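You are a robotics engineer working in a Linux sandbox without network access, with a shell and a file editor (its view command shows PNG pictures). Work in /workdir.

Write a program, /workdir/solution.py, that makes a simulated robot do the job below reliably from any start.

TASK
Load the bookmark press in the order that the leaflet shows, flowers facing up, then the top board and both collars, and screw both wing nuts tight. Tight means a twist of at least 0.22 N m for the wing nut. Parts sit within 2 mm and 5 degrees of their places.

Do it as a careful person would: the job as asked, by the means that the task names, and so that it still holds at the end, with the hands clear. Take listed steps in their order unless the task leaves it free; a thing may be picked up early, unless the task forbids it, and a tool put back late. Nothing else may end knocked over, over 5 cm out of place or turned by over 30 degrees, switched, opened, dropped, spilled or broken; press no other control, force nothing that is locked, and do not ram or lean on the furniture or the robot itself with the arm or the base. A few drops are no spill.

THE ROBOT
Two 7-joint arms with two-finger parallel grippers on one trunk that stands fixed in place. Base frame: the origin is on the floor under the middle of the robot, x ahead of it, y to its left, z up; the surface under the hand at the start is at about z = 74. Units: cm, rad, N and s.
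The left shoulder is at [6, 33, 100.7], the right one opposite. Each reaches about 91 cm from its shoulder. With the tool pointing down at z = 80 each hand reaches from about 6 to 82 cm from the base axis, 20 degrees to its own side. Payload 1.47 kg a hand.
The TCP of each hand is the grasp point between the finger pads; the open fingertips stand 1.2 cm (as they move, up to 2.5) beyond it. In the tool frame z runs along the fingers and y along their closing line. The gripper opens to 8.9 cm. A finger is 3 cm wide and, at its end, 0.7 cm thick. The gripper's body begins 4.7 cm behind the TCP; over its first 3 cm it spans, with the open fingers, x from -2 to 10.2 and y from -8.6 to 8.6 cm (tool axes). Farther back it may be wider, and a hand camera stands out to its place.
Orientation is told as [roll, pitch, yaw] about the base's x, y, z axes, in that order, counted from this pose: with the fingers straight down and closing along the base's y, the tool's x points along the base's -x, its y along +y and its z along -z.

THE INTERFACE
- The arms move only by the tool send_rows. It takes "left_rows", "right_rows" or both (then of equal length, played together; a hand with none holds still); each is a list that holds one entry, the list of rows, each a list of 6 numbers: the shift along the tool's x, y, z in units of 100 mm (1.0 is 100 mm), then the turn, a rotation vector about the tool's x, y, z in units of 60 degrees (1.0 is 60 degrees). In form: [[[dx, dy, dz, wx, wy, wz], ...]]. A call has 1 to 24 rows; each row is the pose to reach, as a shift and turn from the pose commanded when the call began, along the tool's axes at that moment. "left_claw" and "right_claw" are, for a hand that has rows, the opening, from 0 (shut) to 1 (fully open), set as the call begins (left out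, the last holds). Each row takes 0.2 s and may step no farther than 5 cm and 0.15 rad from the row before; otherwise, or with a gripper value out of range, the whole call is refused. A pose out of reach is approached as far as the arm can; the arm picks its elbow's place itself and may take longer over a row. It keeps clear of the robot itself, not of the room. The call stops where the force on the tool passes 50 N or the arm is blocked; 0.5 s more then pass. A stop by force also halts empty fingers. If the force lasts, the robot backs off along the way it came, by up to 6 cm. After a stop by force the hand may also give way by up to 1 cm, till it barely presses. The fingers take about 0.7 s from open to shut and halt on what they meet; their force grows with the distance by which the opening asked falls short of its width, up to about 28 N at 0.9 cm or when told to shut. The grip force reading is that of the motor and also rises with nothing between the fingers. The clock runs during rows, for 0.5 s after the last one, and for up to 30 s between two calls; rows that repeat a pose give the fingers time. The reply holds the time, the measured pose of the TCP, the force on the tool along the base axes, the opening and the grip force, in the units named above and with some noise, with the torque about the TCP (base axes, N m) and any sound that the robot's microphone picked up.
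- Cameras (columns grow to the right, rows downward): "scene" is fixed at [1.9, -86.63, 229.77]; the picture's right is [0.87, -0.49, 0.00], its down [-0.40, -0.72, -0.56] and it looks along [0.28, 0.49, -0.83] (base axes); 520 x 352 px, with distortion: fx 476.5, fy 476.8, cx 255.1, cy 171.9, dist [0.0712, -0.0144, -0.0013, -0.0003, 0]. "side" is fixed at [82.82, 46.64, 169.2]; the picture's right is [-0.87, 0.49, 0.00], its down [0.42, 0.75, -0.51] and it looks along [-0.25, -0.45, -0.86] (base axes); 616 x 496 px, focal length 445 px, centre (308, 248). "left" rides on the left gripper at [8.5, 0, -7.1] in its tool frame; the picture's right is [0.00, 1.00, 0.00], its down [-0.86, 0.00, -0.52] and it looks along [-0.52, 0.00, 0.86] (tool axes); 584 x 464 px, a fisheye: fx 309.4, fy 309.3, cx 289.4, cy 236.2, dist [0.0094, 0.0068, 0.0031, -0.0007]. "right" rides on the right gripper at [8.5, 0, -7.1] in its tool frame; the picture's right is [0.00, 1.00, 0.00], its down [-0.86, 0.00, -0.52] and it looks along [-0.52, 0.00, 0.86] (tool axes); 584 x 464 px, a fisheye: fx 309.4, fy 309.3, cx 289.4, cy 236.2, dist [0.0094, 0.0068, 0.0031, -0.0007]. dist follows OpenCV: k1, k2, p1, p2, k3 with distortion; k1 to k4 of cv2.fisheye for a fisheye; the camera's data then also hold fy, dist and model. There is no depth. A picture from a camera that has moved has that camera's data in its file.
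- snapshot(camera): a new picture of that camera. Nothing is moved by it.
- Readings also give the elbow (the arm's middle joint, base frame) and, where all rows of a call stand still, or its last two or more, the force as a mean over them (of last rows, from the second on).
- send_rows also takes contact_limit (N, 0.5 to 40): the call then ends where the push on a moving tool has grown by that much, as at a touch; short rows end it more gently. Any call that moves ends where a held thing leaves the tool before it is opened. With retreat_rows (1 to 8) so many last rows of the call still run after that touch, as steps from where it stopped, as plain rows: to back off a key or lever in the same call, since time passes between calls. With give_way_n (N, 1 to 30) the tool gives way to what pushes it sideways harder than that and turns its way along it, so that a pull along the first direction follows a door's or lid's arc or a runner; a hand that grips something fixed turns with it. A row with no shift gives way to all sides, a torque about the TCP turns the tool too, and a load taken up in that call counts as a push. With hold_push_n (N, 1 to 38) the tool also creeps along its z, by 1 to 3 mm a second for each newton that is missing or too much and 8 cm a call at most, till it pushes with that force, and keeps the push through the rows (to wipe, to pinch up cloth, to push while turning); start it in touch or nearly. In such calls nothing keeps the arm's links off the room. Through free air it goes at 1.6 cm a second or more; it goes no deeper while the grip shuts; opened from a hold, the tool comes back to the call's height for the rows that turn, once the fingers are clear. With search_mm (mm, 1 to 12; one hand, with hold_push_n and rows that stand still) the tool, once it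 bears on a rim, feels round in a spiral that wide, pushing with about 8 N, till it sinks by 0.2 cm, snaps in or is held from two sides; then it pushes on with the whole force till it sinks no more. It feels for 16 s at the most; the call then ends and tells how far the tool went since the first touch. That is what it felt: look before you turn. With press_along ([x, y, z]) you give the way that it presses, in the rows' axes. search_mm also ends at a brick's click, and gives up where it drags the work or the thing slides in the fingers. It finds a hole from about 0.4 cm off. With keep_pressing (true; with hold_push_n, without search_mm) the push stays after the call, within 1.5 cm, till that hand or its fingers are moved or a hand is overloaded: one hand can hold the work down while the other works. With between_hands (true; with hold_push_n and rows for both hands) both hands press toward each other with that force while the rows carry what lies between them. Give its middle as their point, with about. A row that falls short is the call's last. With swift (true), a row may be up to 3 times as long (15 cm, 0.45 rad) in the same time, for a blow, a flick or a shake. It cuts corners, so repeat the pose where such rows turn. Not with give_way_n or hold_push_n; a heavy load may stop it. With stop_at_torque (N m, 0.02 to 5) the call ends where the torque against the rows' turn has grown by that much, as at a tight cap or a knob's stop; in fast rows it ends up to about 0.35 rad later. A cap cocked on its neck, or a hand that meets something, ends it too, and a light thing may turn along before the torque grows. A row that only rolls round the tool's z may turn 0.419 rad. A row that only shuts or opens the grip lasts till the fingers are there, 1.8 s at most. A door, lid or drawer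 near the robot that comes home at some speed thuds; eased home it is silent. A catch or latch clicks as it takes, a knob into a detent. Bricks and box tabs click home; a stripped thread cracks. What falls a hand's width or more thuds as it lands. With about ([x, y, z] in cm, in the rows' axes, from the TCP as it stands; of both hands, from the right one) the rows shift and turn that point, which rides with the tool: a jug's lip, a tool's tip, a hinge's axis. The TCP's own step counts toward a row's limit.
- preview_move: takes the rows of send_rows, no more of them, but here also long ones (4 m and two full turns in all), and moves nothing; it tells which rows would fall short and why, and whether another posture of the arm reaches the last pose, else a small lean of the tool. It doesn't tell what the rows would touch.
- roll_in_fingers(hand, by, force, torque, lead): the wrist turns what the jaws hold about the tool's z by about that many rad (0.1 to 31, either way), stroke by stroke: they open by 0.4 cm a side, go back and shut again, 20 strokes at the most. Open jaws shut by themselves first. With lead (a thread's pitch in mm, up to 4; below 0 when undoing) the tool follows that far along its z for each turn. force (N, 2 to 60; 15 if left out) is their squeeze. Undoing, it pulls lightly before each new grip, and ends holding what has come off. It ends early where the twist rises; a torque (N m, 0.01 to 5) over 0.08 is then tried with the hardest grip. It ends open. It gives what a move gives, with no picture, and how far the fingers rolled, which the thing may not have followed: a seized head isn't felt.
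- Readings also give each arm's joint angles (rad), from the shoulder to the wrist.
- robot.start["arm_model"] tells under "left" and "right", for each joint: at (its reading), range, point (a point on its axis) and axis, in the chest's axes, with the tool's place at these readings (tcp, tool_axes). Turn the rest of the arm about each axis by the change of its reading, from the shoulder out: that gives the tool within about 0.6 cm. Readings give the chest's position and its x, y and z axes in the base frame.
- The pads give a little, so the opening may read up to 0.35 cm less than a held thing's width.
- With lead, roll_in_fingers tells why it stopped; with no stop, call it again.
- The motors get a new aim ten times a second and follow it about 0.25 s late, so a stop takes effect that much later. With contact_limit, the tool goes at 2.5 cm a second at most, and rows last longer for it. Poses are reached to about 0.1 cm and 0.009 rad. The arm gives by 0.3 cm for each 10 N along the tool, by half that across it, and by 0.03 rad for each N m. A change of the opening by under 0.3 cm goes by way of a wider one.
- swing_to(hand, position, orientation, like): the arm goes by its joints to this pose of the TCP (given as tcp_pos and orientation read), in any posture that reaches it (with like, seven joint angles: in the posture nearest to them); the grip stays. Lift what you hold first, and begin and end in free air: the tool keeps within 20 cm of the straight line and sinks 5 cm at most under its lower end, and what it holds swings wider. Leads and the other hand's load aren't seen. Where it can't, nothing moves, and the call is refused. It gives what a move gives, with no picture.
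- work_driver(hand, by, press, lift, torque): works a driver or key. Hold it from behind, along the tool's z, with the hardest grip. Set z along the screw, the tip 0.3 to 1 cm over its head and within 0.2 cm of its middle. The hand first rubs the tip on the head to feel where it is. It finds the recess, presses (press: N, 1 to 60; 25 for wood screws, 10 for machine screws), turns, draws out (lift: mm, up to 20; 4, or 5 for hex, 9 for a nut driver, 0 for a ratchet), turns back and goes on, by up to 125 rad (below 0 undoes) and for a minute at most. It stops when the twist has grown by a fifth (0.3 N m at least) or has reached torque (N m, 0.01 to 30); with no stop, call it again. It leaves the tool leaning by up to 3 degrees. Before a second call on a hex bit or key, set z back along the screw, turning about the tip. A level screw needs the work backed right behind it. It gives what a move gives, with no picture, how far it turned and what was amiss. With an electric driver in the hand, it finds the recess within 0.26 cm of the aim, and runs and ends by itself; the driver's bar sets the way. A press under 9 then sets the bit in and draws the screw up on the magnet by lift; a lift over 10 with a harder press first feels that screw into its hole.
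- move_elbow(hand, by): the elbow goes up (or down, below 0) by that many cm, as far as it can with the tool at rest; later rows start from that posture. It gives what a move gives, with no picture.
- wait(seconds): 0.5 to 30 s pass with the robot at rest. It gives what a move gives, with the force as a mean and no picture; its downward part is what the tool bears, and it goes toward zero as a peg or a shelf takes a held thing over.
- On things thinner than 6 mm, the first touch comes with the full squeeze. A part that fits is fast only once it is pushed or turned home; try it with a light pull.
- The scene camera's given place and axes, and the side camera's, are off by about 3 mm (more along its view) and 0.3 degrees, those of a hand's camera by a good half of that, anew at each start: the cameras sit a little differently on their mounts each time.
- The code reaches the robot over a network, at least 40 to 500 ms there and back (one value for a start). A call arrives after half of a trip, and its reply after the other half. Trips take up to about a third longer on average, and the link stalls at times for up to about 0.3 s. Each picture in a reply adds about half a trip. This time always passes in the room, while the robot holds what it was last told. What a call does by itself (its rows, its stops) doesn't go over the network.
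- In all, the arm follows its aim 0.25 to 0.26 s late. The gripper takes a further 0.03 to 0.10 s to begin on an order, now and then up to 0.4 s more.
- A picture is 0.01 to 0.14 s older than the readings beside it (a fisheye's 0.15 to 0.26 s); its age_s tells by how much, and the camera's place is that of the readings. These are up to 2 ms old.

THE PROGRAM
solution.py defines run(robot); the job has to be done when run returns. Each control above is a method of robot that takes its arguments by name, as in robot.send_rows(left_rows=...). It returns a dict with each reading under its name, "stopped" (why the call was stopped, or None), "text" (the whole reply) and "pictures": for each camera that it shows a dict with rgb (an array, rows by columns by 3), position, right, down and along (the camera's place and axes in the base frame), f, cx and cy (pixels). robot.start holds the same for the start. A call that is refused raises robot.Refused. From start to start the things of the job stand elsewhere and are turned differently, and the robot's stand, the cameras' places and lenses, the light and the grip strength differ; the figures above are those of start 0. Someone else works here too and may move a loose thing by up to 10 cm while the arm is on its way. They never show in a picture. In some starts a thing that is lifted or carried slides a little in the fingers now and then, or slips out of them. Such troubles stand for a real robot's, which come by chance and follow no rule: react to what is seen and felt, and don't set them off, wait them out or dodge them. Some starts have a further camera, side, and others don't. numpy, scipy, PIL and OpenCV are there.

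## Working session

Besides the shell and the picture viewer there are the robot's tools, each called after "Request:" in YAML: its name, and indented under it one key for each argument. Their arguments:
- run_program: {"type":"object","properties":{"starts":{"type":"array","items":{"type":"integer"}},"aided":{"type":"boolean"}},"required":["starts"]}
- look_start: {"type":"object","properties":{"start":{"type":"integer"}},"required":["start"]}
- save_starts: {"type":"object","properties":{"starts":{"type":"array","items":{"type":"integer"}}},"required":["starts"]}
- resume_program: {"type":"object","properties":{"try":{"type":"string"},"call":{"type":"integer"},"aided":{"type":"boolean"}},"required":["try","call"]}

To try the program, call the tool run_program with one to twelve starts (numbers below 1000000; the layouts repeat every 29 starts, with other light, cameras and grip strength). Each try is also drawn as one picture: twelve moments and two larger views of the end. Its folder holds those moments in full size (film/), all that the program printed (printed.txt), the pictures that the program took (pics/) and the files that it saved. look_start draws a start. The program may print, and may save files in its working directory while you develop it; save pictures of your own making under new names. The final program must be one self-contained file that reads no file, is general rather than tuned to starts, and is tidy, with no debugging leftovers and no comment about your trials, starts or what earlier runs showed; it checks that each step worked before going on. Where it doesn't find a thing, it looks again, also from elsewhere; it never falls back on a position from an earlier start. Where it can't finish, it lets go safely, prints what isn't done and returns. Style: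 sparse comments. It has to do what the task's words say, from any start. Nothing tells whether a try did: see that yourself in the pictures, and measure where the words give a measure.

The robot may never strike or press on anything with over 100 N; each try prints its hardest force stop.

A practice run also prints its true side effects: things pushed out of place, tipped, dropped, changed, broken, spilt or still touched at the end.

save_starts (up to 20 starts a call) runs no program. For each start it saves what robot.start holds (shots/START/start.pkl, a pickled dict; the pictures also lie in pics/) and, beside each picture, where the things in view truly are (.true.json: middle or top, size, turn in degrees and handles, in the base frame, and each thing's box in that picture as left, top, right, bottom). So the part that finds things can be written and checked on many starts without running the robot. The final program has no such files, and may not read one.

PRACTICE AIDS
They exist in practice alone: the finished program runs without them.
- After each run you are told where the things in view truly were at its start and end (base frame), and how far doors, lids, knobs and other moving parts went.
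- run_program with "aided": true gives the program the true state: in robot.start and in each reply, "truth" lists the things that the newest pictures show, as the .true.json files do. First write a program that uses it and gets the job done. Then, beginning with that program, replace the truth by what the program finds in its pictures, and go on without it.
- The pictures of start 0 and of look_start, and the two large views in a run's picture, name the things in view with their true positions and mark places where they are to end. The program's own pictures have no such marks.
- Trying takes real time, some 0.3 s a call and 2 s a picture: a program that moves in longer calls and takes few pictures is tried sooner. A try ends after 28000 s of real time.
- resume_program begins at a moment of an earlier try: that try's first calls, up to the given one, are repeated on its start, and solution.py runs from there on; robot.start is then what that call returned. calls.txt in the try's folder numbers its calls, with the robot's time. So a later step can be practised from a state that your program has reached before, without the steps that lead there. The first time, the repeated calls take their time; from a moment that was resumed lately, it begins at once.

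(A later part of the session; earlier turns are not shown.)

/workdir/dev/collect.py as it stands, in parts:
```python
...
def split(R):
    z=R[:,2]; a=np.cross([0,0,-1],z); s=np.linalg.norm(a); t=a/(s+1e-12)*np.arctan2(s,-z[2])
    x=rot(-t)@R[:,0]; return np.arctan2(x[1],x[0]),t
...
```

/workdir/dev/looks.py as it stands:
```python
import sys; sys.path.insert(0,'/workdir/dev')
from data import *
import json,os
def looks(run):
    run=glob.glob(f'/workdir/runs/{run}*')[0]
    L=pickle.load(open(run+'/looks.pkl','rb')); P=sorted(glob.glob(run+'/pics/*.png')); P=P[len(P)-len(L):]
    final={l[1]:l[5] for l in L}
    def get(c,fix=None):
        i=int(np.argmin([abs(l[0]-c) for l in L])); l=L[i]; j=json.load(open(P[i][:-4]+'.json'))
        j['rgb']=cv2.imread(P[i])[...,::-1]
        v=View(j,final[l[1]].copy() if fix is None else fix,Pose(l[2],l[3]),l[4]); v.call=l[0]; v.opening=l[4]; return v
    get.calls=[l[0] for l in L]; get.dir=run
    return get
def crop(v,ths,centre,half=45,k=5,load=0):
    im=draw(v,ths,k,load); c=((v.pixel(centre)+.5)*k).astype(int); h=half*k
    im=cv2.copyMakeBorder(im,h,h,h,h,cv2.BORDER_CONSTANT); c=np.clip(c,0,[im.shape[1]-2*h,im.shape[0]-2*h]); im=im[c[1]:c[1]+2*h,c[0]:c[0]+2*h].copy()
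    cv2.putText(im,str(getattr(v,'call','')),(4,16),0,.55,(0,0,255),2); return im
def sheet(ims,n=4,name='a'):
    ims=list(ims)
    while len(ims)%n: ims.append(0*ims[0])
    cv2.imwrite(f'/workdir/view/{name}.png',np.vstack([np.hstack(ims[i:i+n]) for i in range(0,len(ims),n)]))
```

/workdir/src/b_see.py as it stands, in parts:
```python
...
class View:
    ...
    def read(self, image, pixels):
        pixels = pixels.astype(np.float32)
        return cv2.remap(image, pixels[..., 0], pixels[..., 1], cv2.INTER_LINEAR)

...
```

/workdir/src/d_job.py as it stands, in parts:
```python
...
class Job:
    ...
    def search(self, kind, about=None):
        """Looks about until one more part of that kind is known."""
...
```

```bash
cd /workdir && grep -A22 "^\[96\] fetch" runs/019_start223/log.txt | cut -c1-200; grep -A14 "^\[399\] fetch" runs/019_start221/log.txt | cut -c1-200; grep -A25 "^\[48\] fetch" runs/019_start233/log.txt | cut -c1-200; for s in 227 231 239; do echo "== $s"; grep -E "INJECT|LOST|searched|shove|drag|fetch|restage|UNREACH|DONE" runs/019_start$s/log.txt | sed 's/np.float64//g; s/array//g' | cut -c1-200 | tail -28; done
```

```text
[96] fetch pink [47.881 -5.835 73.991] right True cost 0.760 skew 0.000 [0.    0.    2.265]
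[97]  mv r 22 [47.96 -5.82 81.32] err [0.08 0.02 0.06] op 8.88 F [-0.7  0.2  0.4] Tz 0.05 sag 0.11 J7 -0.85 {right_claw:1.000} 
[98] seen pink [47.933 -5.85  73.997] [ 0.053 -0.016  0.006] dyaw -0.001 tilt 0.000 {0:1.000 1:1.000 2:1.000 3:1.000 4:1.000 5:1.000}
[99]  mv r 9 [47.93 -5.81 77.72] err [-0.    0.04 -0.04] op 6.57 F [-0.1  0.8  0.4] Tz 0.00 sag 0.12 J7 -0.84 {right_claw:0.745} 
[100]  mv r 5 [47.99 -5.87 76.78] err [ 0.06 -0.02  0.52] op 6.57 F [-1.7  0.1  0.7] Tz 0.01 sag 0.12 J7 -0.83 {contact_limit:4.000} stopped in row 5 (right hand): the force on the tool changed by as 
[101]  mv r 7 [48.03 -5.87 81.19] err [ 0.1  -0.02 -0.07] op 6.57 F [-0.1  0.6  0. ] Tz -0.03 sag 0.11 J7 -0.87  
[101] fetch pink [47.933 -5.85  73.997] right True cost 0.760 skew 0.000 [0.    0.    2.265]
[102]  mv r 2 [47.9  -5.86 81.17] err [-0.03 -0.01 -0.09] op 8.88 F [-0.6  0.   0.4] Tz -0.02 sag 0.09 J7 -0.87 {right_claw:1.000} 
[103] seen pink [47.949 -5.853 73.997] [ 0.015 -0.002  0.   ] dyaw -0.000 tilt 0.000 {0:1.000 1:1.000 2:1.000 3:1.000 4:1.000 5:1.000}
[104]  mv r 9 [47.87 -5.87 77.82] err [-0.08 -0.02  0.06] op 6.59 F [-0.2 -0.6  0.5] Tz 0.00 sag 0.12 J7 -0.84 {right_claw:0.745} 
[105]  mv r 5 [47.87 -5.88 76.78] err [-0.08 -0.03  0.52] op 6.59 F [ 0.3 -0.2  1.1] Tz -0.06 sag 0.12 J7 -0.83 {contact_limit:4.000} stopped in row 5 (right hand): the force on the tool changed by as
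[106]  mv r 7 [47.92 -5.92 81.31] err [-0.03 -0.07  0.05] op 6.59 F [-0.1 -0.3 -0.7] Tz 0.04 sag 0.10 J7 -0.87  
[106] fetch pink [47.949 -5.853 73.997] right True cost 0.760 skew 0.000 [0.    0.    2.265]
[107]  mv r 2 [47.93 -5.81 81.29] err [-0.02  0.04  0.03] op 8.86 F [0.1 0.1 0. ] Tz -0.01 sag 0.11 J7 -0.87 {right_claw:1.000} 
[108] seen pink [47.941 -5.834 73.997] [-0.007  0.018  0.   ] dyaw 0.000 tilt 0.000 {0:1.000 1:1.000 2:1.000 3:1.000 4:1.000 5:1.000}
[109]  mv r 9 [47.86 -5.87 77.77] err [-0.08 -0.04  0.01] op 6.59 F [-1.   0.7  0.2] Tz -0.01 sag 0.12 J7 -0.84 {right_claw:0.745} 
[110]  mv r 5 [48.   -5.89 76.79] err [ 0.06 -0.06  0.53] op 6.59 F [-0.9  0.3  1.6] Tz 0.00 sag 0.11 J7 -0.83 {contact_limit:4.000} stopped in row 5 (right hand): the force on the tool changed by as 
[111]  mv r 7 [47.97 -5.91 81.26] err [ 0.03 -0.08 -0.  ] op 6.59 F [-0.4  0.2  0.3] Tz -0.02 sag 0.12 J7 -0.86  
[111] fetch pink [47.941 -5.834 73.997] right True cost 0.760 skew 0.000 [0.    0.    2.265]
[112]  mv r 2 [47.97 -5.91 81.26] err [ 0.03 -0.08 -0.  ] op 8.91 F [ 1.   0.6 -0.5] Tz 0.01 sag 0.12 J7 -0.86 {right_claw:1.000} 
[113] seen pink [47.968 -5.82  74.002] [0.026 0.014 0.004] dyaw -0.000 tilt 0.001 {0:1.000 1:1.000 2:1.000 3:1.000 4:1.000 5:1.000}
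[114]  mv r 9 [48.04 -5.87 77.83] err [ 0.07 -0.05  0.06] op 6.59 F [-0.6 -0.7 -0.1] Tz -0.01 sag 0.13 J7 -0.84 {right_claw:0.745} 
[115]  mv r 5 [47.91 -5.85 76.76] err [-0.06 -0.03  0.49] op 6.59 F [-0.3  0.   0.1] Tz 0.02 sag 0.13 J7 -0.82 {contact_limit:4.000} stopped in row 4 (right hand): the force on the tool changed by as 
[399] fetch blue [43.542 -8.698 74.001] right False cost 1.660 skew 0.000 [4.5   0.    2.265]
[400]  mv r 11 [47.97 -8.37 81.22] err [-0.06 -0.01 -0.05] op 8.86 F [ 0.  -0.5  0.2] Tz -0.03 sag 0.06 J7 0.52 {right_claw:1.000} 
[401] seen blue [43.536 -8.717 73.99 ] [-0.006 -0.019 -0.01 ] dyaw -0.000 tilt 0.000 {0:1.000 1:1.000 2:1.000 3:1.000 4:1.000 5:0.917}
[402]  mv r 9 [48.16 -8.31 78.19] err [0.14 0.07 0.43] op 6.60 F [-0.8 -0.6  6.7] Tz 0.03 sag 0.06 J7 0.52 {right_claw:0.745} 
[403]  mv r 5 [48.12 -8.31 78.17] err [0.1  0.07 1.91] op 6.58 F [0.3 0.7 1. ] Tz 0.05 sag 0.06 J7 0.51 {contact_limit:4.000} stopped in row 2 (right hand): the force on the tool changed by as much as
[404]  mv r 7 [47.98 -8.41 81.25] err [-0.04 -0.03 -0.01] op 6.58 F [-0.2 -0.3  0.6] Tz 0.00 sag 0.06 J7 0.50  
[404] fetch blue [43.536 -8.717 73.99 ] right False cost 1.660 skew 0.000 [4.5   0.    2.265]
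[405]  mv r 2 [47.97 -8.41 81.25] err [-0.05 -0.03 -0.01] op 8.90 F [ 0.3 -1.2  0.1] Tz -0.02 sag 0.06 J7 0.52 {right_claw:1.000} 
[406] seen blue [43.533 -8.709 74.   ] [-0.003  0.007  0.01 ] dyaw -0.000 tilt 0.001 {0:1.000 1:1.000 2:1.000 3:1.000 4:1.000 5:1.000}
[407]  mv r 9 [48.08 -8.37 77.94] err [0.06 0.   0.18] op 6.61 F [0.6 0.7 3.9] Tz 0.02 sag 0.07 J7 0.52 {right_claw:0.745} 
[408]  mv r 5 [48.08 -8.37 77.9 ] err [0.06 0.   1.64] op 6.55 F [ 0.  -0.3 -0.3] Tz -0.05 sag 0.07 J7 0.53 {contact_limit:4.000} stopped in row 2 (right hand): the force on the tool changed by as muc
[409]  mv r 7 [48.06 -8.37 81.27] err [0.04 0.   0.01] op 6.55 F [0.4 0.3 0.4] Tz 0.04 sag 0.05 J7 0.51  
[409] fetch blue [43.533 -8.709 74.   ] right False cost 1.660 skew 0.000 [4.5   0.    2.265]
[410]  mv r 2 [48.06 -8.37 81.26] err [ 0.04  0.   -0.  ] op 8.87 F [ 0.1 -0.8 -0.7] Tz -0.01 sag 0.05 J7 0.51 {right_claw:1.000} 
[411] seen blue [43.519 -8.69  74.004] [-0.014  0.019  0.004] dyaw -0.000 tilt 0.001 {0:1.000 1:1.000 2:1.000 3:1.000 4:1.000 5:1.000}
[48] fetch felt [63.211  6.364 75.793] left False cost 0.000 skew 0.000 [0.    0.    1.885]
[49]  mv l 22 [63.13  5.86 82.63] err [ 0.   -0.02  0.02] op 8.90 F [0.2 0.3 0.9] Tz -0.01 sag 0.19 J7 0.89 {left_claw:1.000} 
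[51]  mv l 8 [61.52 10.62 86.59] err [ 0.04  0.02 -0.03] op 8.90 F [ 0.3 -0.7  0.8] Tz 0.03 sag 0.18 J7 0.83 {left_claw:1.000} 
[53]  mv l 8 [63.07  5.92 82.57] err [-0.06  0.05 -0.05] op 8.90 F [ 0.6  0.3 -0.2] Tz 0.01 sag 0.20 J7 0.88 {left_claw:1.000} 
[53] seen felt [63.227  6.38  74.989] [ 0.016  0.015 -0.804] dyaw 0.002 tilt 0.232 {0:1.000 1:1.000 2:1.000 3:0.929 4:1.000 5:1.000}
[53] fetch felt [63.227  6.38  74.989] left False cost 1.960 skew 0.000 [-4.474  0.     2.403]
[54]  mv l 7 [59.11  4.39 82.09] err [ 0.01  0.03 -0.07] op 8.90 F [ 0.  -0.1  0.1] Tz 0.02 sag 0.19 J7 0.94 {left_claw:1.000} 
[56]  mv l 8 [57.42  9.12 86.13] err [-0.03  0.03 -0.  ] op 8.90 F [-0.7  0.4  0.2] Tz 0.01 sag 0.15 J7 0.90 {left_claw:1.000} 
[58]  mv l 8 [59.09  4.45 82.16] err [-0.01  0.08  0.03] op 8.90 F [ 0.   1.3 -0.1] Tz 0.03 sag 0.17 J7 0.94 {left_claw:1.000} 
[58] seen felt [63.238  6.377 74.973] [ 0.012 -0.002 -0.016] dyaw 0.000 tilt 0.221 {0:1.000 1:1.000 2:1.000 4:1.000}
[59]  mv l 9 [59.12  4.4  78.88] err [0.02 0.01 0.03] op 6.58 F [-0.1 -0.9 -0.1] Tz -0.02 sag 0.18 J7 0.95 {left_claw:0.745} 
[60]  mv l 6 [59.14  4.34 77.16] err [ 0.04 -0.05  0.01] op 6.58 F [ 0.8  0.2 -0.2] Tz 0.00 sag 0.18 J7 0.94 {contact_limit:4.000} 
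[61]  mv l 4 [59.16  4.29 77.26] err [ 0.04 -0.08  0.11] op 5.21 F [-1.2 -0.2  2.3] Tz 0.00 sag 0.18 J7 0.95 {left_claw:0.000} 
[62]  mv l 9 [59.07  4.37 79.62] err [-0.05  0.   -0.04] op 5.21 F [ 0.5 -0.7 -0.2] Tz 0.02 sag 0.16 J7 0.94  
[63] held felt q 0.850 [ 4.152 -0.035  2.909] rv [-0.    -0.085 -0.008] {0:1.000 1:0.714 2:1.000 4:0.917}
[63] restage None
[63] restage None
[64]  mv l 21 [59.22  4.35 79.8 ] err [ 32.22 -41.65 -22.2 ] op 0.00 F [0.9 0.4 0.9] Tz 0.00 sag 0.18 J7 0.94  stopped in row 1 (left hand): the held thing left the tool; the commanded pose is now the
== 227
[494] fetch felt [66.591 21.906 75.206] left True cost 0.000 skew 0.000 [-0.    -0.     1.885]
[503] INJECT felt [55.712  8.468 83.732] base [4.701 6.251 9.732] yaw -0.514
[505] LOST felt [53.39  5.37 85.65]
[511] searched felt [(([56.433,  9.283, 74.838]), (0.38739965241670415), (1.0))]
[511] shove felt [56.433  9.283 74.838] 0.387 10.000 -1.000 0.000 -1.570 left [46.948 12.451 74.   ]
[517] fetch felt [56.409  9.251 74.868] left False cost 2.460 skew 0.200 [-0.025 -0.005  2.403]
[527] shove felt [56.447  9.219 74.825] 0.344 10.000 -1.000 0.000 -1.570 left [46.968 12.404 74.   ]
[532] LOST felt [56.447  9.219 74.825]
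[538] searched felt [(([56.592,  7.114, 73.995]), (0.0001491125116761663), (0.9856150793650794))]
[538] shove felt [56.592  7.114 73.995] 0.000 10.000 -1.000 0.000 -1.570 left [46.609  7.698 74.   ]
[549] LOST felt [46.609  7.698 74.   ]
[555] searched felt [(([47.003,  7.756, 73.991]), (0.00018108459885901587), (0.9248511904761904))]
[555] shove felt [47.003  7.756 73.991] 0.000 10.000 1.000 0.000 -1.570 left [56.987  7.191 74.   ]
[566] LOST felt [56.987  7.191 74.   ]
[572] searched felt [(([56.396,  7.379, 73.989]), (0.00011249595701438426), (0.9947916666666666))]
[572] drag felt [56.396  7.379 73.989] 0.000 0.000 3.000 0.785 0.000 0 0.500 left [58.518  9.5   74.   ] 3.093
[579] LOST felt [58.518  9.5   74.   ]
[585] searched felt [(([58.28 ,  9.184, 73.985]), (0.00026584559354930716), (0.9693287037037037))]
[585] fetch felt [58.28   9.184 73.985] left False cost 2.060 skew 0.000 [-6.5    0.     2.265]
[592] restage [58.414 22.822 75.198]
[599] fetch felt [58.414 22.822 75.198] left True cost 0.000 skew 0.000 [0.    0.    1.885]
[610] restage [47. 12. 74.]
[619] fetch felt [47. 12. 74.] left True cost 0.760 skew 0.000 [0.    0.    2.265]
[637] DONE felt
[637] fetch board [74.725 20.988 75.209] left True cost 0.000 skew 0.000 [-0.    -0.     2.435]
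[645] INJECT board [54.144  4.542 83.854] base [3.045 2.775 9.854] yaw -0.202
[647] LOST board [50.98  1.97 86.36]
[691] searched board []
== 231
[235] fetch white [55.925 30.401 75.216] left True cost 0.000 skew 0.000 [-0.    -0.     1.885]
[250] DONE white
[250] fetch card [67.979 10.198 74.   ] left True cost 0.760 skew 0.000 [-0.    -0.     2.265]
[258] INJECT card [66.641  8.793 82.767] base [ 3.414 -6.801  8.767] yaw -0.031
[260] LOST card [63.93  6.04 84.8 ]
[266] searched card [(([66.466,  8.686, 74.009]), (0.00027017163122794463), (0.9293981481481483)), (([60.042, -3.824, 75.729]), (0.5275966210931542), (0.9267526455026456))]
[266] drag card [66.466  8.686 74.009] 0.000 0.000 3.000 0.000 0.000 0 0.000 left [69.466  8.686 74.   ] 1.877
[276] LOST card [69.466  8.686 74.   ]
[282] searched card [(([68.761,  8.647, 74.016]), (0.00030764241318381464), (0.9479166666666666)), (([60.042, -3.824, 75.729]), (0.5275966210931542), (0.9267526455026456))]
[282] fetch card [68.761  8.647 74.016] left True cost 0.760 skew 0.000 [-0.    -0.     2.265]
[298] DONE card
[298] fetch blue [ 49.935 -30.21   75.212] right True cost 0.000 skew 0.000 [0.    0.    1.885]
[307] INJECT blue [59.57  -2.259 83.465] base [-4.652  3.517  9.465] yaw -0.048
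[309] LOST blue [60.87  1.43 85.49]
[316] searched blue [(([56.767, -2.034, 74.906]), (0.3572488294038434), (0.9768518518518517))]
[316] drag blue [56.767 -2.034 74.906] 0.357 6.000 15.000 2.749 6.500 0.650 0.000 right [43.586 11.121 74.   ] 2.401
[327] LOST blue [43.586 11.121 74.   ]
[334] searched blue [(([54.231,  3.853, 74.44 ]), (0.02809954904696313), (1.0))]
[334] drag blue [54.231  3.853 74.44 ] 0.028 6.000 9.000 2.749 6.500 0 0.000 left [45.856 14.024 74.   ] 2.246
[344] LOST blue [45.856 14.024 74.   ]
[350] searched blue [(([45.843, 14.154, 74.381]), (0.010521340187978434), (1.0))]
[350] fetch blue [45.843 14.154 74.381] left True cost 0.760 skew 0.000 [-0.    -0.     2.265]
[357] fetch blue [45.829 14.141 74.41 ] left True cost 0.000 skew 0.000 [-0.    -0.     1.885]
[362] LOST blue [45.829 14.141 74.41 ]
[368] searched blue [(([44.723, 13.246, 74.432]), (0.020498551641208586), (1.0))]
[368] fetch blue [44.723 13.246 74.432] left True cost 0.000 skew 0.000 [-0.    -0.     1.885]
[383] DONE blue
[419] searched felt []
== 239
[229] INJECT card [58.566  1.007 83.76 ] base [-3.979  6.704  9.76 ] yaw -0.063
[231] LOST card [56.12  5.84 86.2 ]
[237] searched card [(([58.583,  1.243, 73.982]), (0.0004249890874253513), (0.9930555555555555))]
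[237] drag card [58.583  1.243 73.982] 0.000 0.000 3.000 3.142 0.000 0 0.000 left [55.583  1.243 74.   ] 2.647
[244] LOST card [55.583  1.243 74.   ]
[250] searched card [(([55.696,  1.237, 73.984]), (0.0004648082005957809), (0.9913194444444445))]
[250] fetch card [55.696  1.237 73.984] right True cost 1.520 skew 0.000 [-2.274  0.     2.403]
[276] DONE card
[276] fetch blue [ 51.116 -15.475  75.208] right True cost 0.000 skew 0.000 [0.    0.    1.885]
[291] DONE blue
[291] fetch felt [69.509 36.178 75.272] left True cost 0.000 skew 0.000 [0.    0.    1.885]
[308] DONE felt
[308] drag board [83.227 25.925 74.708] 0.246 -6.000 5.000 3.927 6.500 0.350 0.000 left [81.468 16.642 74.   ] 1.851
[318] LOST board [81.468 16.642 74.   ]
[324] searched board [(([80.381, 18.092, 74.777]), (0.22004420041933756), (0.9880952380952381))]
[324] fetch board [80.381 18.092 74.777] left False cost 4.900 skew 0.000 [0.    0.87  1.896]
[334] fetch board [80.367 18.05  74.687] left False cost 4.970 skew 0.200 [0.885 0.362 2.595]
[341] LOST board [80.367 18.05  74.687]
[347] searched board [(([82.951, 18.291, 74.019]), (0.0001666845678121288), (1.0))]
[347] drag board [82.951 18.291 74.019] 0.000 0.000 5.000 3.534 6.500 0.350 0.000 left [80.209 16.78  74.   ] 1.930
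[357] LOST board [80.209 16.78  74.   ]
[363] searched board [(([79.979, 16.817, 74.02 ]), (3.384076672448178e-05), (1.0))]
[363] fetch board [79.979 16.817 74.02 ] left False cost 1.510 skew 0.000 [ 2.244 -0.     2.814]
[373] restage [69.519 36.16  75.201]
[380] fetch board [69.519 36.16  75.201] left True cost 0.000 skew 0.000 [0.    0.    2.435]
[392] INJECT board [59.306 12.319 83.73 ] base [ 0.056 -3.891  9.73 ] yaw 0.252
[394] LOST board [57.9   8.6  86.01]
[440] searched board []
```

```bash
cd /workdir && cat runs/01[4-9]*/log.txt | grep -E "\] lid " | awk '{print $3, $NF}' | sort | uniq -c | sort -k2,2 -k1,1nr; echo; cat runs/019*/log.txt | grep -E "\] lid " | awk '{print $3, $NF}' | sort | uniq -c | sort -k2,2 -k1,1nr;  grep -E "INJECT|LOST|searched|shove|drag|fetch|restage|UNREACH|DONE" runs/019_start231/log.txt | sed 's/np.float64//g; s/array//g' | cut -c1-230 | head -42; cat dev/mont.py
```

```text
      3 base card
      2 base None
     53 blue blue
      8 blue card
      4 blue None
      2 blue glare
     68 board board
     12 board felt
     11 board card
     93 card card
     14 card None
      8 card pink
      6 card white
      3 card felt
    108 felt felt
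     16 felt None
      7 felt card
      6 felt blue
     52 pink pink
     12 pink felt
      4 pink None
     53 white white
      6 white card
      2 white None

      7 blue blue
      2 blue card
      2 blue glare
      1 blue None
      4 board board
      4 board felt
     14 card card
      3 card None
      2 card pink
      2 card white
      1 card felt
     20 felt felt
      7 felt None
      7 felt card
      9 pink pink
      4 pink felt
      1 pink None
      8 white white
      4 white card
[31] fetch felt [ 74.534 -29.085  75.282] right True cost 0.000 skew 0.000 [0.    0.    1.885]
[39] INJECT felt [64.303 -3.982 83.681] base [-7.888 -0.341  9.687] yaw -0.061
[41] LOST felt [62.71 -0.3  85.63]
[47] searched felt [(([63.902, 32.425, 75.198]), (0.002085242128764401), 4.874751984126984), (([66.636, -2.087, 75.379]), (0.5511756396354378), (0.9580853174603176))]
[47] shove felt [66.636 -2.087 75.379] 0.551 7.000 1.000 -2.100 -1.570 left [68.951 -8.693 74.   ]
[58] LOST felt [68.951 -8.693 74.   ]
[65] searched felt [(([63.902, 32.425, 75.198]), (0.002085242128764401), 4.874751984126984), (([70.381, -8.237, 74.894]), (0.3873745595586258), (0.9771825396825397))]
[65] shove felt [70.381 -8.237 74.894] 0.387 10.000 -1.000 0.000 -1.570 right [67.043  1.19  74.   ]
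[75] LOST felt [67.043  1.19  74.   ]
[82] searched felt [(([63.902, 32.425, 75.198]), (0.002085242128764401), 4.874751984126984), (([68.303,  1.143, 73.997]), (0.00015200194317703023), (0.9189814814814815))]
[82] shove felt [68.303  1.143 73.997] 0.000 10.000 -1.000 0.000 -1.570 right [65.424 10.72  74.   ]
[93] LOST felt [65.424 10.72  74.   ]
[100] searched felt [(([63.902, 32.425, 75.198]), (0.002085242128764401), 4.874751984126984), (([65.504, 10.242, 73.991]), (0.000365473829868755), (0.9722222222222223))]
[100] drag felt [65.504 10.242 73.991] 0.000 0.000 3.000 0.000 0.000 0 0.000 left [68.504 10.242 74.   ] 1.869
[110] LOST felt [68.504 10.242 74.   ]
[116] searched felt [(([63.902, 32.425, 75.198]), (0.002085242128764401), 4.874751984126984), (([67.962, 10.117, 73.984]), (0.00027630893811542867), (0.9722222222222222))]
[116] fetch felt [63.902 32.425 75.198] left True cost 0.000 skew 0.000 [-0.    -0.     1.885]
[131] DONE felt
[131] fetch pink [ 58.136 -29.841  75.209] right True cost 0.000 skew 0.000 [0.    0.    1.885]
[140] INJECT pink [60.73  -2.514 83.685] base [-5.312  2.516  9.685] yaw -0.057
[142] LOST pink [61.09  1.47 85.68]
[150] searched pink [(([57.677, -3.405, 73.99 ]), (0.00041086302077430174), (0.9652777777777778))]
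[150] drag pink [57.677 -3.405 73.99 ] 0.000 0.000 3.000 2.749 0.000 0 -0.500 left [54.906 -2.256 74.   ] 1.927
[157] LOST pink [54.906 -2.256 74.   ]
[165] searched pink [(([56.19 , -2.562, 73.991]), (0.00024008453817483128), (1.0))]
[165] drag pink [56.19  -2.562 73.991] 0.000 0.000 3.000 2.356 0.000 0 0.000 right [54.069 -0.441 74.   ] 1.925
[175] LOST pink [54.069 -0.441 74.   ]
[181] searched pink [(([54.938, -1.529, 73.991]), (0.00021372389371653397), (1.0))]
[181] fetch pink [54.938 -1.529 73.991] right True cost 0.760 skew 0.000 [0.    0.    2.265]
[187] fetch pink [55.013 -1.645 73.993] right True cost 0.760 skew 0.000 [0.    0.    2.265]
[202] DONE pink
[202] fetch card [ 66.352 -29.466  75.208] right True cost 0.000 skew 0.000 [0.    0.    1.885]
[210] INJECT card [62.354 -2.506 83.579] base [-5.859  1.032  9.579] yaw -0.053
[212] LOST card [61.61  1.4  85.47]
[219] searched card [(([47.968, 28.395, 75.207]), (0.001223577110559589), 3.921875), (([67.979, 10.198, 74.   ]), (0.0003176774559727588), (0.9892618312757202)), (([60.042, -3.824, 75.729]), (0.5275966210931542), (0.92675264550264
[219] fetch card [47.968 28.395 75.207] left True cost 0.000 skew 0.000 [-0.    -0.     1.885]
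[235] DONE card
[235] fetch white [55.925 30.401 75.216] left True cost 0.000 skew 0.000 [-0.    -0.     1.885]
[250] DONE white
[250] fetch card [67.979 10.198 74.   ] left True cost 0.760 skew 0.000 [-0.    -0.     2.265]
[258] INJECT card [66.641  8.793 82.767] base [ 3.414 -6.801  8.767] yaw -0.031
[260] LOST card [63.93  6.04 84.8 ]
"""mont.py run out callA callB ... [crop=x0,y0,x1,y1] [k=2] [cols=3]: montage of the pictures taken at these calls"""
import sys,glob,pickle,cv2,numpy as np
run=glob.glob(f'/workdir/runs/{sys.argv[1]}*')[0]; o=dict(a.split('=') for a in sys.argv[3:] if '=' in a); calls=[int(a) for a in sys.argv[3:] if '=' not in a]
L=pickle.load(open(run+'/looks.pkl','rb')); P=sorted(glob.glob(run+'/pics/*.png')); P=P[len(P)-len(L):]
ims=[]
for c in calls:
    i=int(np.argmin([abs(l[0]-c) for l in L])); im=cv2.imread(P[i])
    if 'crop' in o: x0,y0,x1,y1=map(int,o['crop'].split(',')); im=im[y0:y1,x0:x1]
    k=float(o.get('k',1)); im=cv2.resize(im,None,fx=k,fy=k,interpolation=cv2.INTER_CUBIC); cv2.putText(im,str(L[i][0]),(4,16),0,.55,(0,0,255),2); ims.append(im)
n=int(o.get('cols',3))
while len(ims)%n: ims.append(0*ims[0])
cv2.imwrite(f'/workdir/view/{sys.argv[2]}.png',np.vstack([np.hstack(ims[i:i+n]) for i in range(0,len(ims),n)]))
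```

View /workdir/runs/019_start233/film.png

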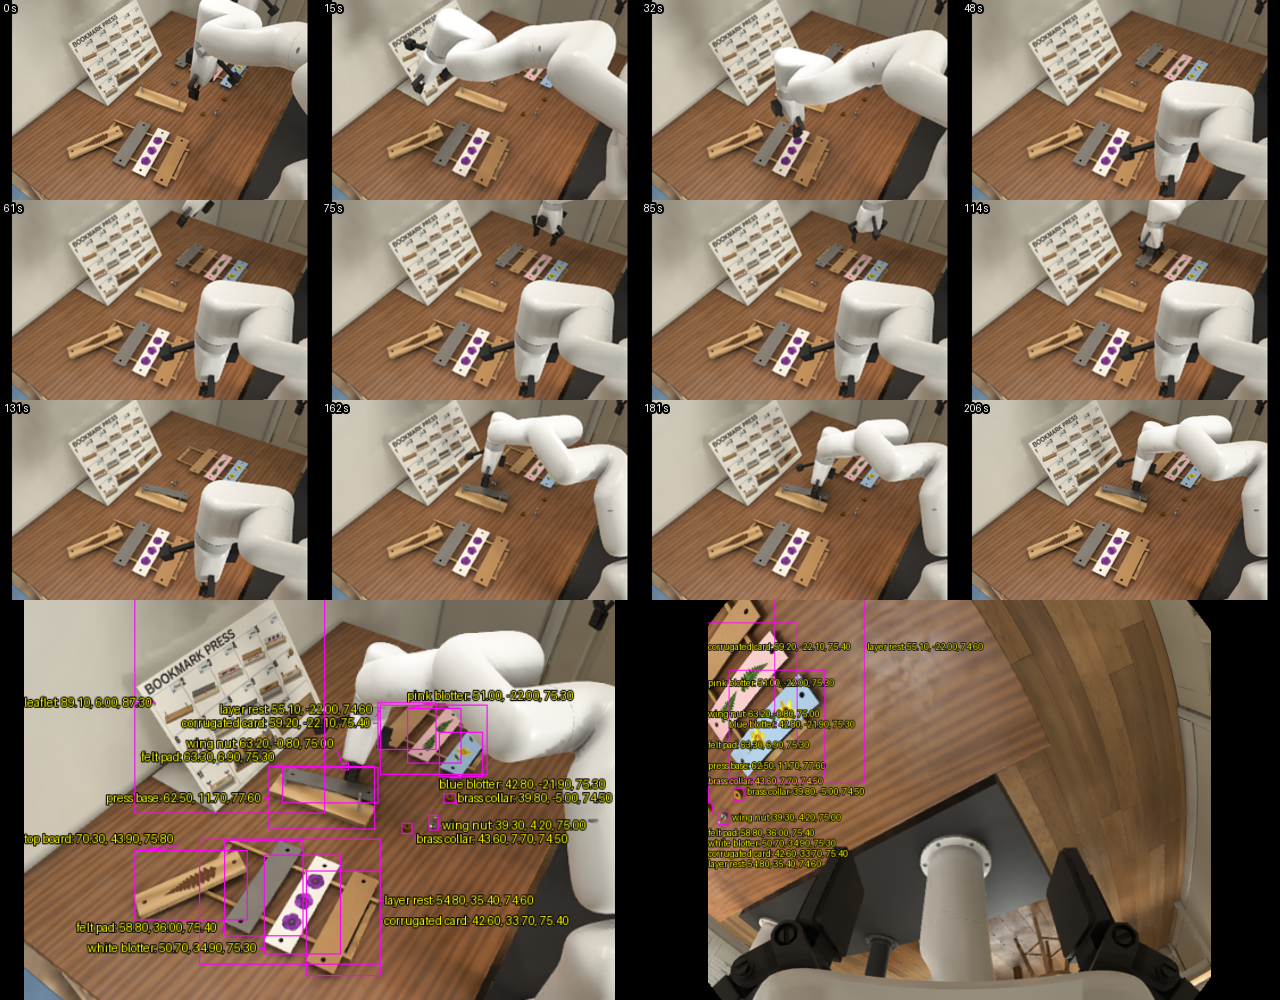

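```bash
cd /workdir && grep -E "\] lid (card .* felt|felt .* card)$" runs/0[01]*/log.txt | cut -c1-190; echo; grep -E "\] lid .* None$" runs/019*/log.txt | cut -c1-190; python dev/mont.py 019_start221 a 401 406 411 cols=3; python dev/mont.py 019_start223 b 98 103 cols=2
```

```text
runs/016_start93/log.txt:[190] lid card [ 0.119 -0.077  0.001] -0.001 {0:1.000 1:0.833 3:0.143 4:0.917 5:0.917} felt
runs/017_start126/log.txt:[143] lid card [ 0.083  0.025 -0.006] 0.001 {0:1.000 1:0.857 2:1.000 3:0.643 4:0.833 5:0.583} felt
runs/019_start221/log.txt:[44] lid felt [-0.213  0.167  0.003] -0.002 {0:0.062 1:0.357 2:0.969 3:0.000 4:0.250 5:0.167} card
runs/019_start231/log.txt:[298] lid card [-0.052  0.022  0.011] 0.001 {0:0.969 1:1.000 2:1.000 3:0.143 4:0.667 5:0.333} felt
runs/019_start235/log.txt:[43] lid felt [-0.017 -0.102  0.001] 0.001 {0:1.000 1:0.000 2:0.000 3:0.000 4:0.167 5:0.083} card
runs/019_start235/log.txt:[45] lid felt [-0.05  -0.164  0.001] -0.001 {0:0.969 1:0.000 2:0.000 3:0.000 4:0.333 5:0.333} card
runs/019_start237/log.txt:[46] lid felt [-0.054  0.19   0.001] -0.003 {0:0.000 1:0.000 2:1.000 3:0.000 4:0.417 5:0.417} card
runs/019_start237/log.txt:[48] lid felt [-0.144  0.175  0.001] -0.003 {0:0.000 1:0.143 2:1.000 3:0.000 4:0.167 5:0.417} card
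runs/019_start239/log.txt:[43] lid felt [-0.065 -0.127  0.   ] -0.009 {0:0.906 1:0.000 2:0.000 3:0.000 4:0.500 5:0.250} card
runs/019_start239/log.txt:[45] lid felt [ 0.173 -0.173  0.001] -0.007 {0:0.906 1:0.000 2:0.000 3:0.000 4:0.167 5:0.167} card

runs/019_start205/log.txt:[95] lid felt [ 0.021  0.045 -0.   ] -0.002 {2:0.968} None
runs/019_start205/log.txt:[116] lid felt [-0.063  0.11   0.   ] -0.007 {2:1.000} None
runs/019_start205/log.txt:[137] lid felt [-0.007  0.115  0.   ] -0.008 {2:1.000} None
runs/019_start205/log.txt:[158] lid felt [-0.037  0.071  0.   ] 0.001 {2:0.968} None
runs/019_start205/log.txt:[179] lid felt [-0.022  0.123  0.   ] -0.007 {2:1.000} None
runs/019_start205/log.txt:[200] lid felt [-0.009  0.088  0.   ] -0.008 {2:1.000} None
runs/019_start205/log.txt:[221] lid felt [-0.046  0.051  0.   ] 0.004 {2:1.000} None
runs/019_start205/log.txt:[277] lid pink [-0.106  0.147 -0.001] -0.001 {2:1.000 3:1.000 5:0.800} None
runs/019_start207/log.txt:[208] lid card [-0.11   0.082 -0.001] -0.003 {2:1.000 3:1.000 4:0.750 5:0.375} None
runs/019_start207/log.txt:[249] lid card [ 0.044  0.232 -0.   ] -0.012 {0:1.000} None
runs/019_start227/log.txt:[370] lid card [-0.196  0.254 -0.001] -0.015 {2:1.000 3:0.833} None
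runs/019_start227/log.txt:[610] lid blue [ 0.048 -0.486 -0.   ] -0.044 {2:1.000} None
```

View /workdir/runs/019_start221/film.png

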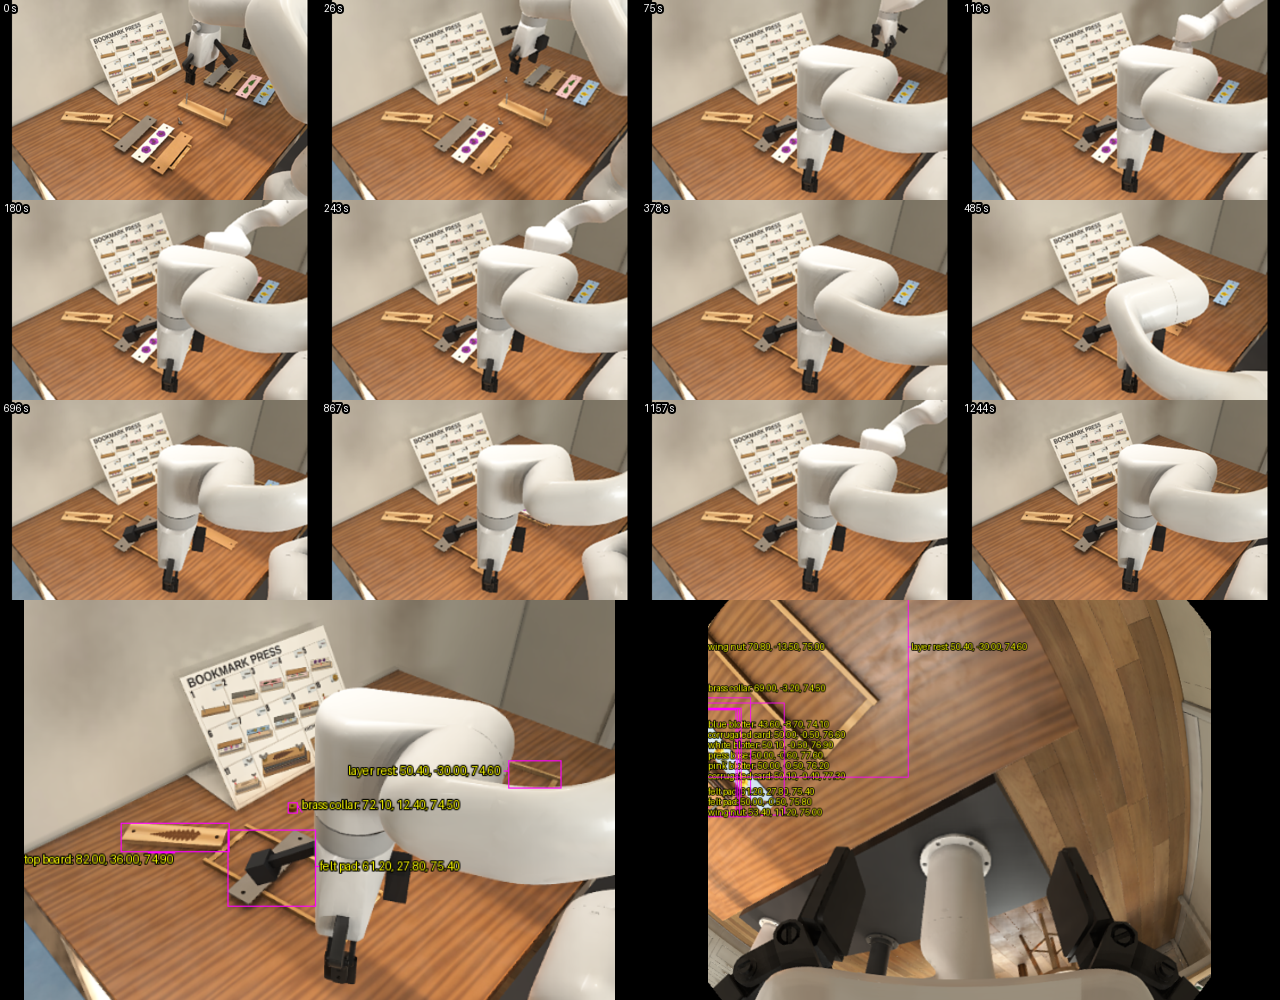

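View /workdir/view/a.png

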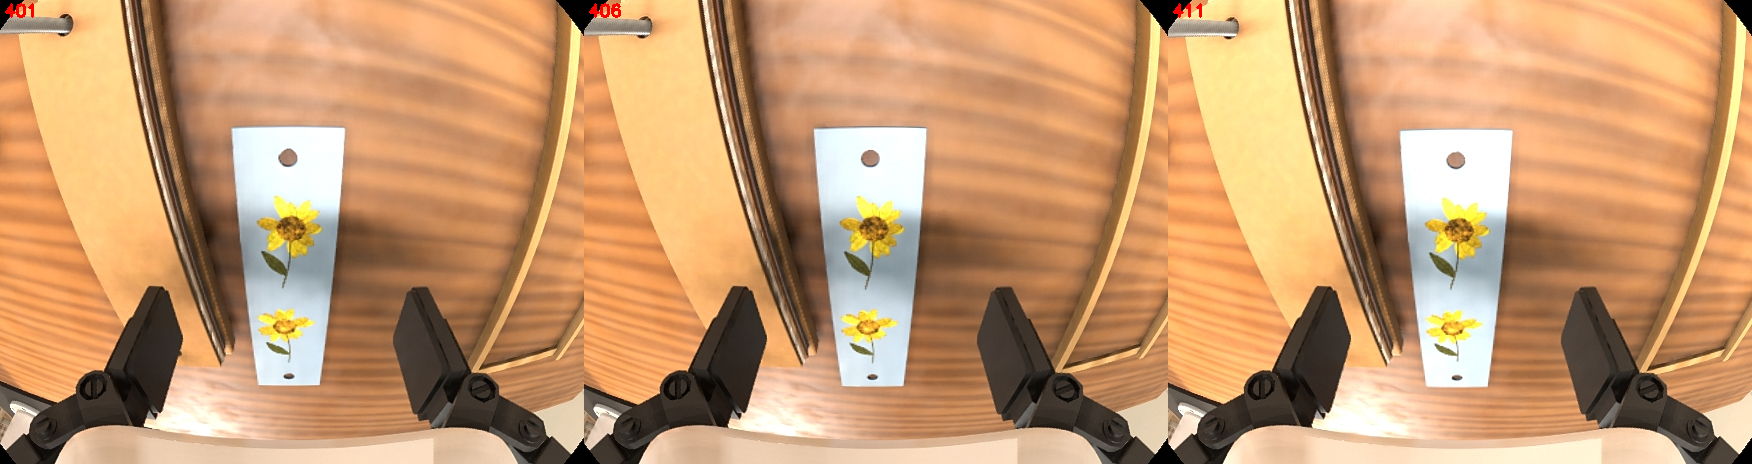

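```bash
cd /workdir && python - <<'EOF'
import sys; sys.path.insert(0,"/workdir/dev")
from looks import *
ims=[]
for run,c0 in (('019_start215',56),('019_start237',85),('019_start227',647),('019_start239',394)):
    g=looks(run); cs=[c for c in g.calls if c>c0][:5]; print(run,cs)
    cs=cs[:3] if run[-3:] in('215','237') else cs[2:5]
    for c in cs:
        v=g(c); im=v.rgb[...,::-1].astype(np.uint8)[60:400,90:500].copy(); cv2.putText(im,f'{run[-3:]} {c}',(4,16),0,.55,(0,0,255),2); ims.append(im)
sheet(ims,3)
EOF
```

```text
019_start215 [58, 60, 62, 64, 66]
019_start237 [87, 89, 91, 93, 95]
019_start227 [649, 651, 653, 655, 657]
019_start239 [396, 398, 400, 402, 404]
```

View /workdir/view/a.png

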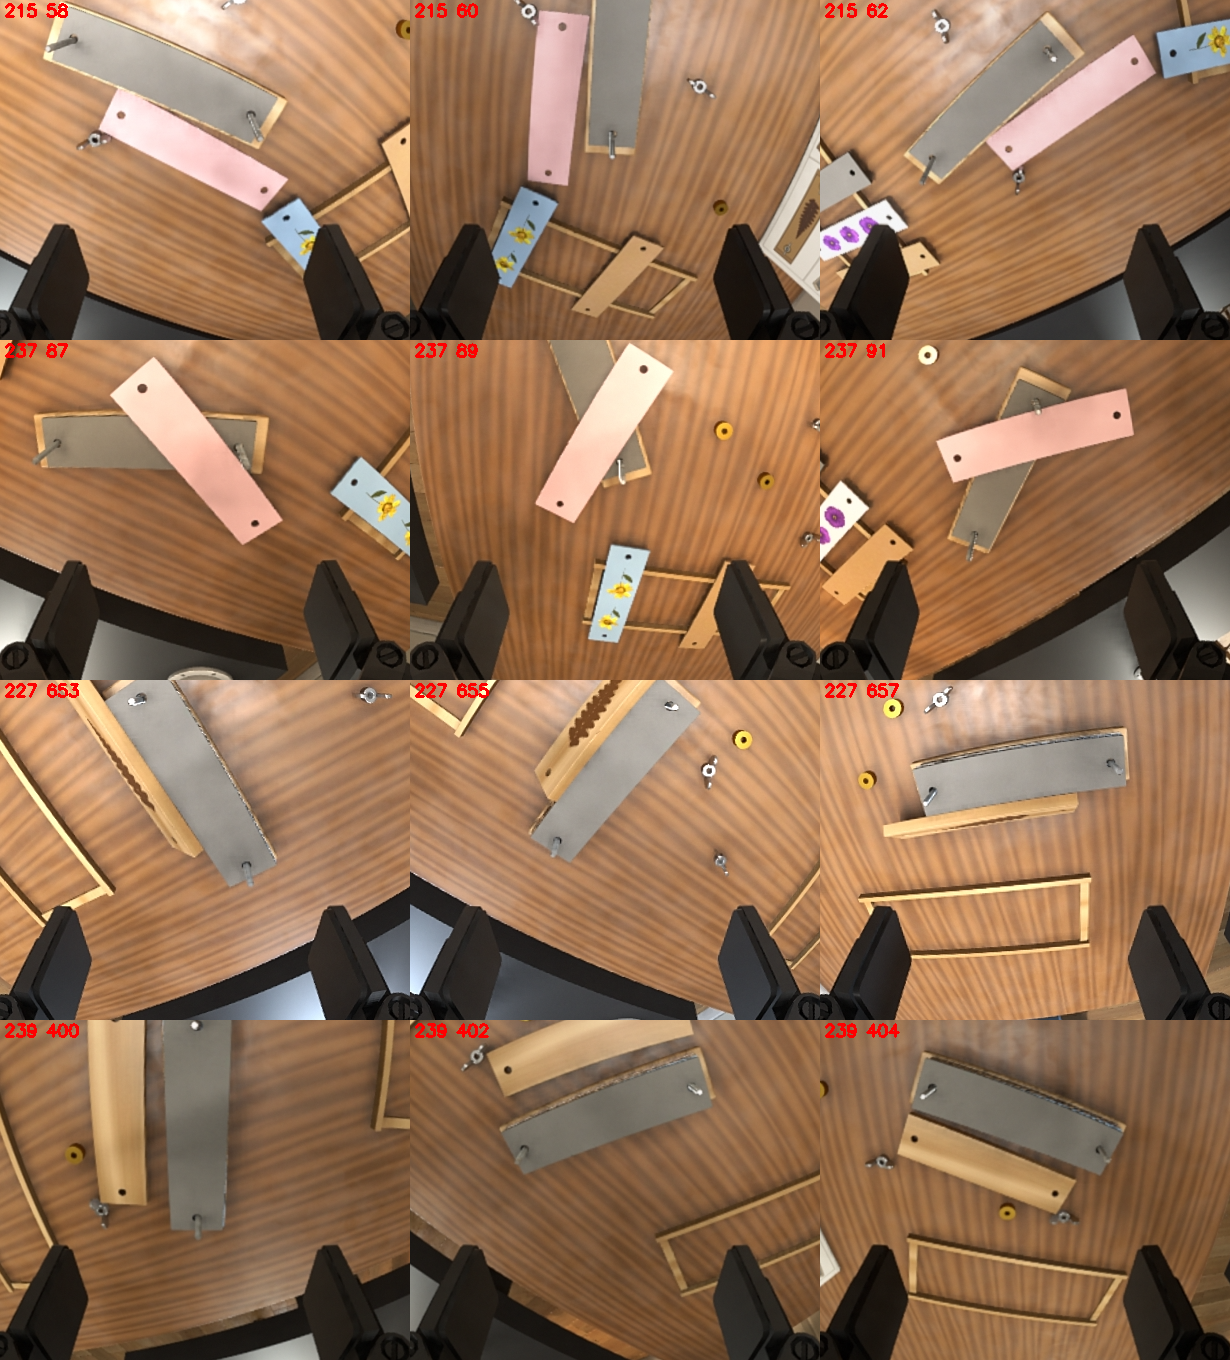

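```bash
cd /workdir && python - <<'EOF'
import glob,re
n=0
for f in sorted(glob.glob('runs/01[0-9]_*/log.txt')):
    L=open(f).read().splitlines(); n+=1
    for i,l in enumerate(L):
        if 'left the tool' in l:
            k=[x for x in L[:i] if '] fetch' in x]
            nxt=[x for x in L[i:] if 'searched' in x or 'DONE' in x][:1]
            done=[x for x in L[i:] if 'DONE' in x][:1]
            b=[x for x in L[:i] if 'base' in x][:1]
            print(f[5:-8], k[-1].split()[2] if k else '', re.search(r'\[[^\]]*\] err',l).group(0)[:-4], '|', re.sub(r'np.float64|array|\(|\)','',nxt[0])[:110] if nxt else '', '|', bool(done))
print(n)
EOF
head -c 1500 runs/019_start215/log.txt | head -5; grep -n "world\|base" runs/019_start215/log.txt | head -3 | cut -c1-200
```

```text
013_start0 nut [38.06 -2.96 82.  ] | [498] DONE nut | True
013_start8 felt [45.7   4.26 85.92] | [199] DONE felt | True
014_start42 felt [60.81  0.71 85.55] |  | False
016_start90 blue [36.69  7.83 77.92] | [142] searched blue [[36.607,  7.853, 73.995], 0.00010879865474379728, 1.0] | True
016_start92 pink [47.12 -7.33 84.76] | [149] searched pink [[46.805, -6.646, 76.095], 0.005744952612700202, 1.0] | True
016_start92 white [50.54  3.16 85.71] | [229] searched white [[49.318,  4.712, 74.738], 0.0674465934643004, 1.0] | True
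016_start92 board [71.89 14.77 79.96] | [412] searched board [[82.717, 20.229, 74.488], 0.043731256865527576, 1.0] | True
016_start92 board [62.35 13.26 86.22] | [445] searched board [[65.569, 17.072, 75.216], 0.0007381198316183817, 0.9907407407407408] | True
016_start93 pink [ 50.14 -15.88  85.87] | [71] searched pink [[ 51.727, -16.337,  75.03 ], 0.09467055289103274, 0.9861111111111112] | True
016_start93 pink [43.05  0.59 86.11] | [90] searched pink [[43.392, -2.427, 73.994], 0.00048406280410821843, 1.0] | True
016_start93 nut [51.08  4.45 83.06] | [449] searched nut [[61.627,  0.868, 73.999], 3.3458791407490435e-05, np.float320.5938963, [42.466, 17.054, 74 | True
017_start130 board [84.34 26.52 79.68] | [211] searched board [[86.322, 26.377, 74.378], 0.014816024317164445, 0.9942956349206349] | True
017_start173 pink [60.55 -3.53 85.57] | [61] searched pink [[58.241, -6.195, 73.998], 0.00028782644725074054, 0.9982638888888888] | True
017_start173 pink [ 59.72 -13.12  85.43] | [91] searched pink [[ 61.061, -14.991,  75.649], 0.12361081743684513, 0.9907407407407408] | True
017_start181 blue [53.5  -6.12 85.67] | [125] searched blue [[54.389, -7.361, 74.964], 0.09229542465349462, 1.0] | True
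017_start181 felt [51.13  2.72 90.38] | [179] searched felt [[50.852,  1.424, 73.992], 6.868805296638025e-05, 0.9716435185185185] | True
017_start181 felt [53.06 -0.68 91.51] | [204] searched felt [[52.958, -0.528, 73.991], 0.00027341694468407626, 0.9579199735449736] | True
018_start215 pink [ 49.22 -16.09  76.95] |  | False
018_start219 pink [46.53 -5.26 85.69] | [62] searched pink [[47.892, -3.861, 76.097], 0.004427345933060396, 0.9947916666666666] | True
018_start221 white [52.71 23.47 85.66] | [119] searched white [[52.637, 25.296, 75.202], 0.00012479559795100815, 0.9907407407407408] | True
018_start221 blue [ 44.08 -15.9   85.61] | [269] searched blue [[ 41.219, -23.879,  75.1  ], 0.10445017929769944, 1.0] | True
018_start223 pink [ 48.7  -28.22  85.47] | [61] searched pink [[ 50.154, -29.873,  75.116], 0.11058960769943285, 1.0] | True
019_start207 card [47.81  3.18 77.42] | [120] searched card [[43.022, 37.017, 75.2  ], 0.0014788827740970394, 4.737080938697318, [47.569,  4.985, 74.7 | True
019_start221 card [44.92 25.08 79.41] | [170] searched card [[44.519, 24.952, 75.193], 0.00044172495354557936, 0.9305555555555557] | True
019_start221 card [41.26  7.36 84.79] | [292] searched card [[39.496,  8.761, 73.998], 0.06825121801968796, 1.0] | True
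019_start233 felt [59.22  4.35 79.8 ] |  | False
019_start239 board [80.2  18.06 77.63] | [347] searched board [[82.951, 18.291, 74.019], 0.0001666845678121288, 1.0] | False
69
[3]  mv l 11 [ 46.99  36.01 104.  ] err [-0.01  0.01  0.  ] op 8.87 F [-0.1 -1.2  0.7] Tz -0.04 sag 0.07 J7 -0.14 {left_claw:1.000} 
[5]  mv l 11 [ 66.02  35.98 104.01] err [ 0.02 -0.02  0.01] op 8.87 F [-0.1 -0.1  0.1] Tz -0.01 sag 0.02 J7 -0.05 {left_claw:1.000} 
[7]  mv l 13 [ 63.98   9.03 104.09] err [-0.02  0.03  0.09] op 8.87 F [-0.3  0.2  0.7] Tz 0.00 sag 0.11 J7 0.66 {left_claw:1.000} 
[9]  mv l 10 [ 46.96   9.06 104.07] err [-0.04  0.06  0.07] op 8.87 F [ 0.1  0.2 -0.2] Tz -0.04 sag 0.05 J7 0.53 {left_claw:1.000} 
[11]  mv l 23 [52.23 28.13 92.  ] err [-0.1   0.04  0.  ] op 8.87 F [-0.1  0.  -0.5] Tz -0.02 sag 0.00 J7 -2.10 {left_claw:1.000} 
30:[31]  thing base [53.371 -1.438 73.994] yaw 96 tilt 0.0 3.777
61:[54] INJECT pink [52.743 -9.243 83.553] base [-7.673  1.386  9.553] yaw -0.109
```

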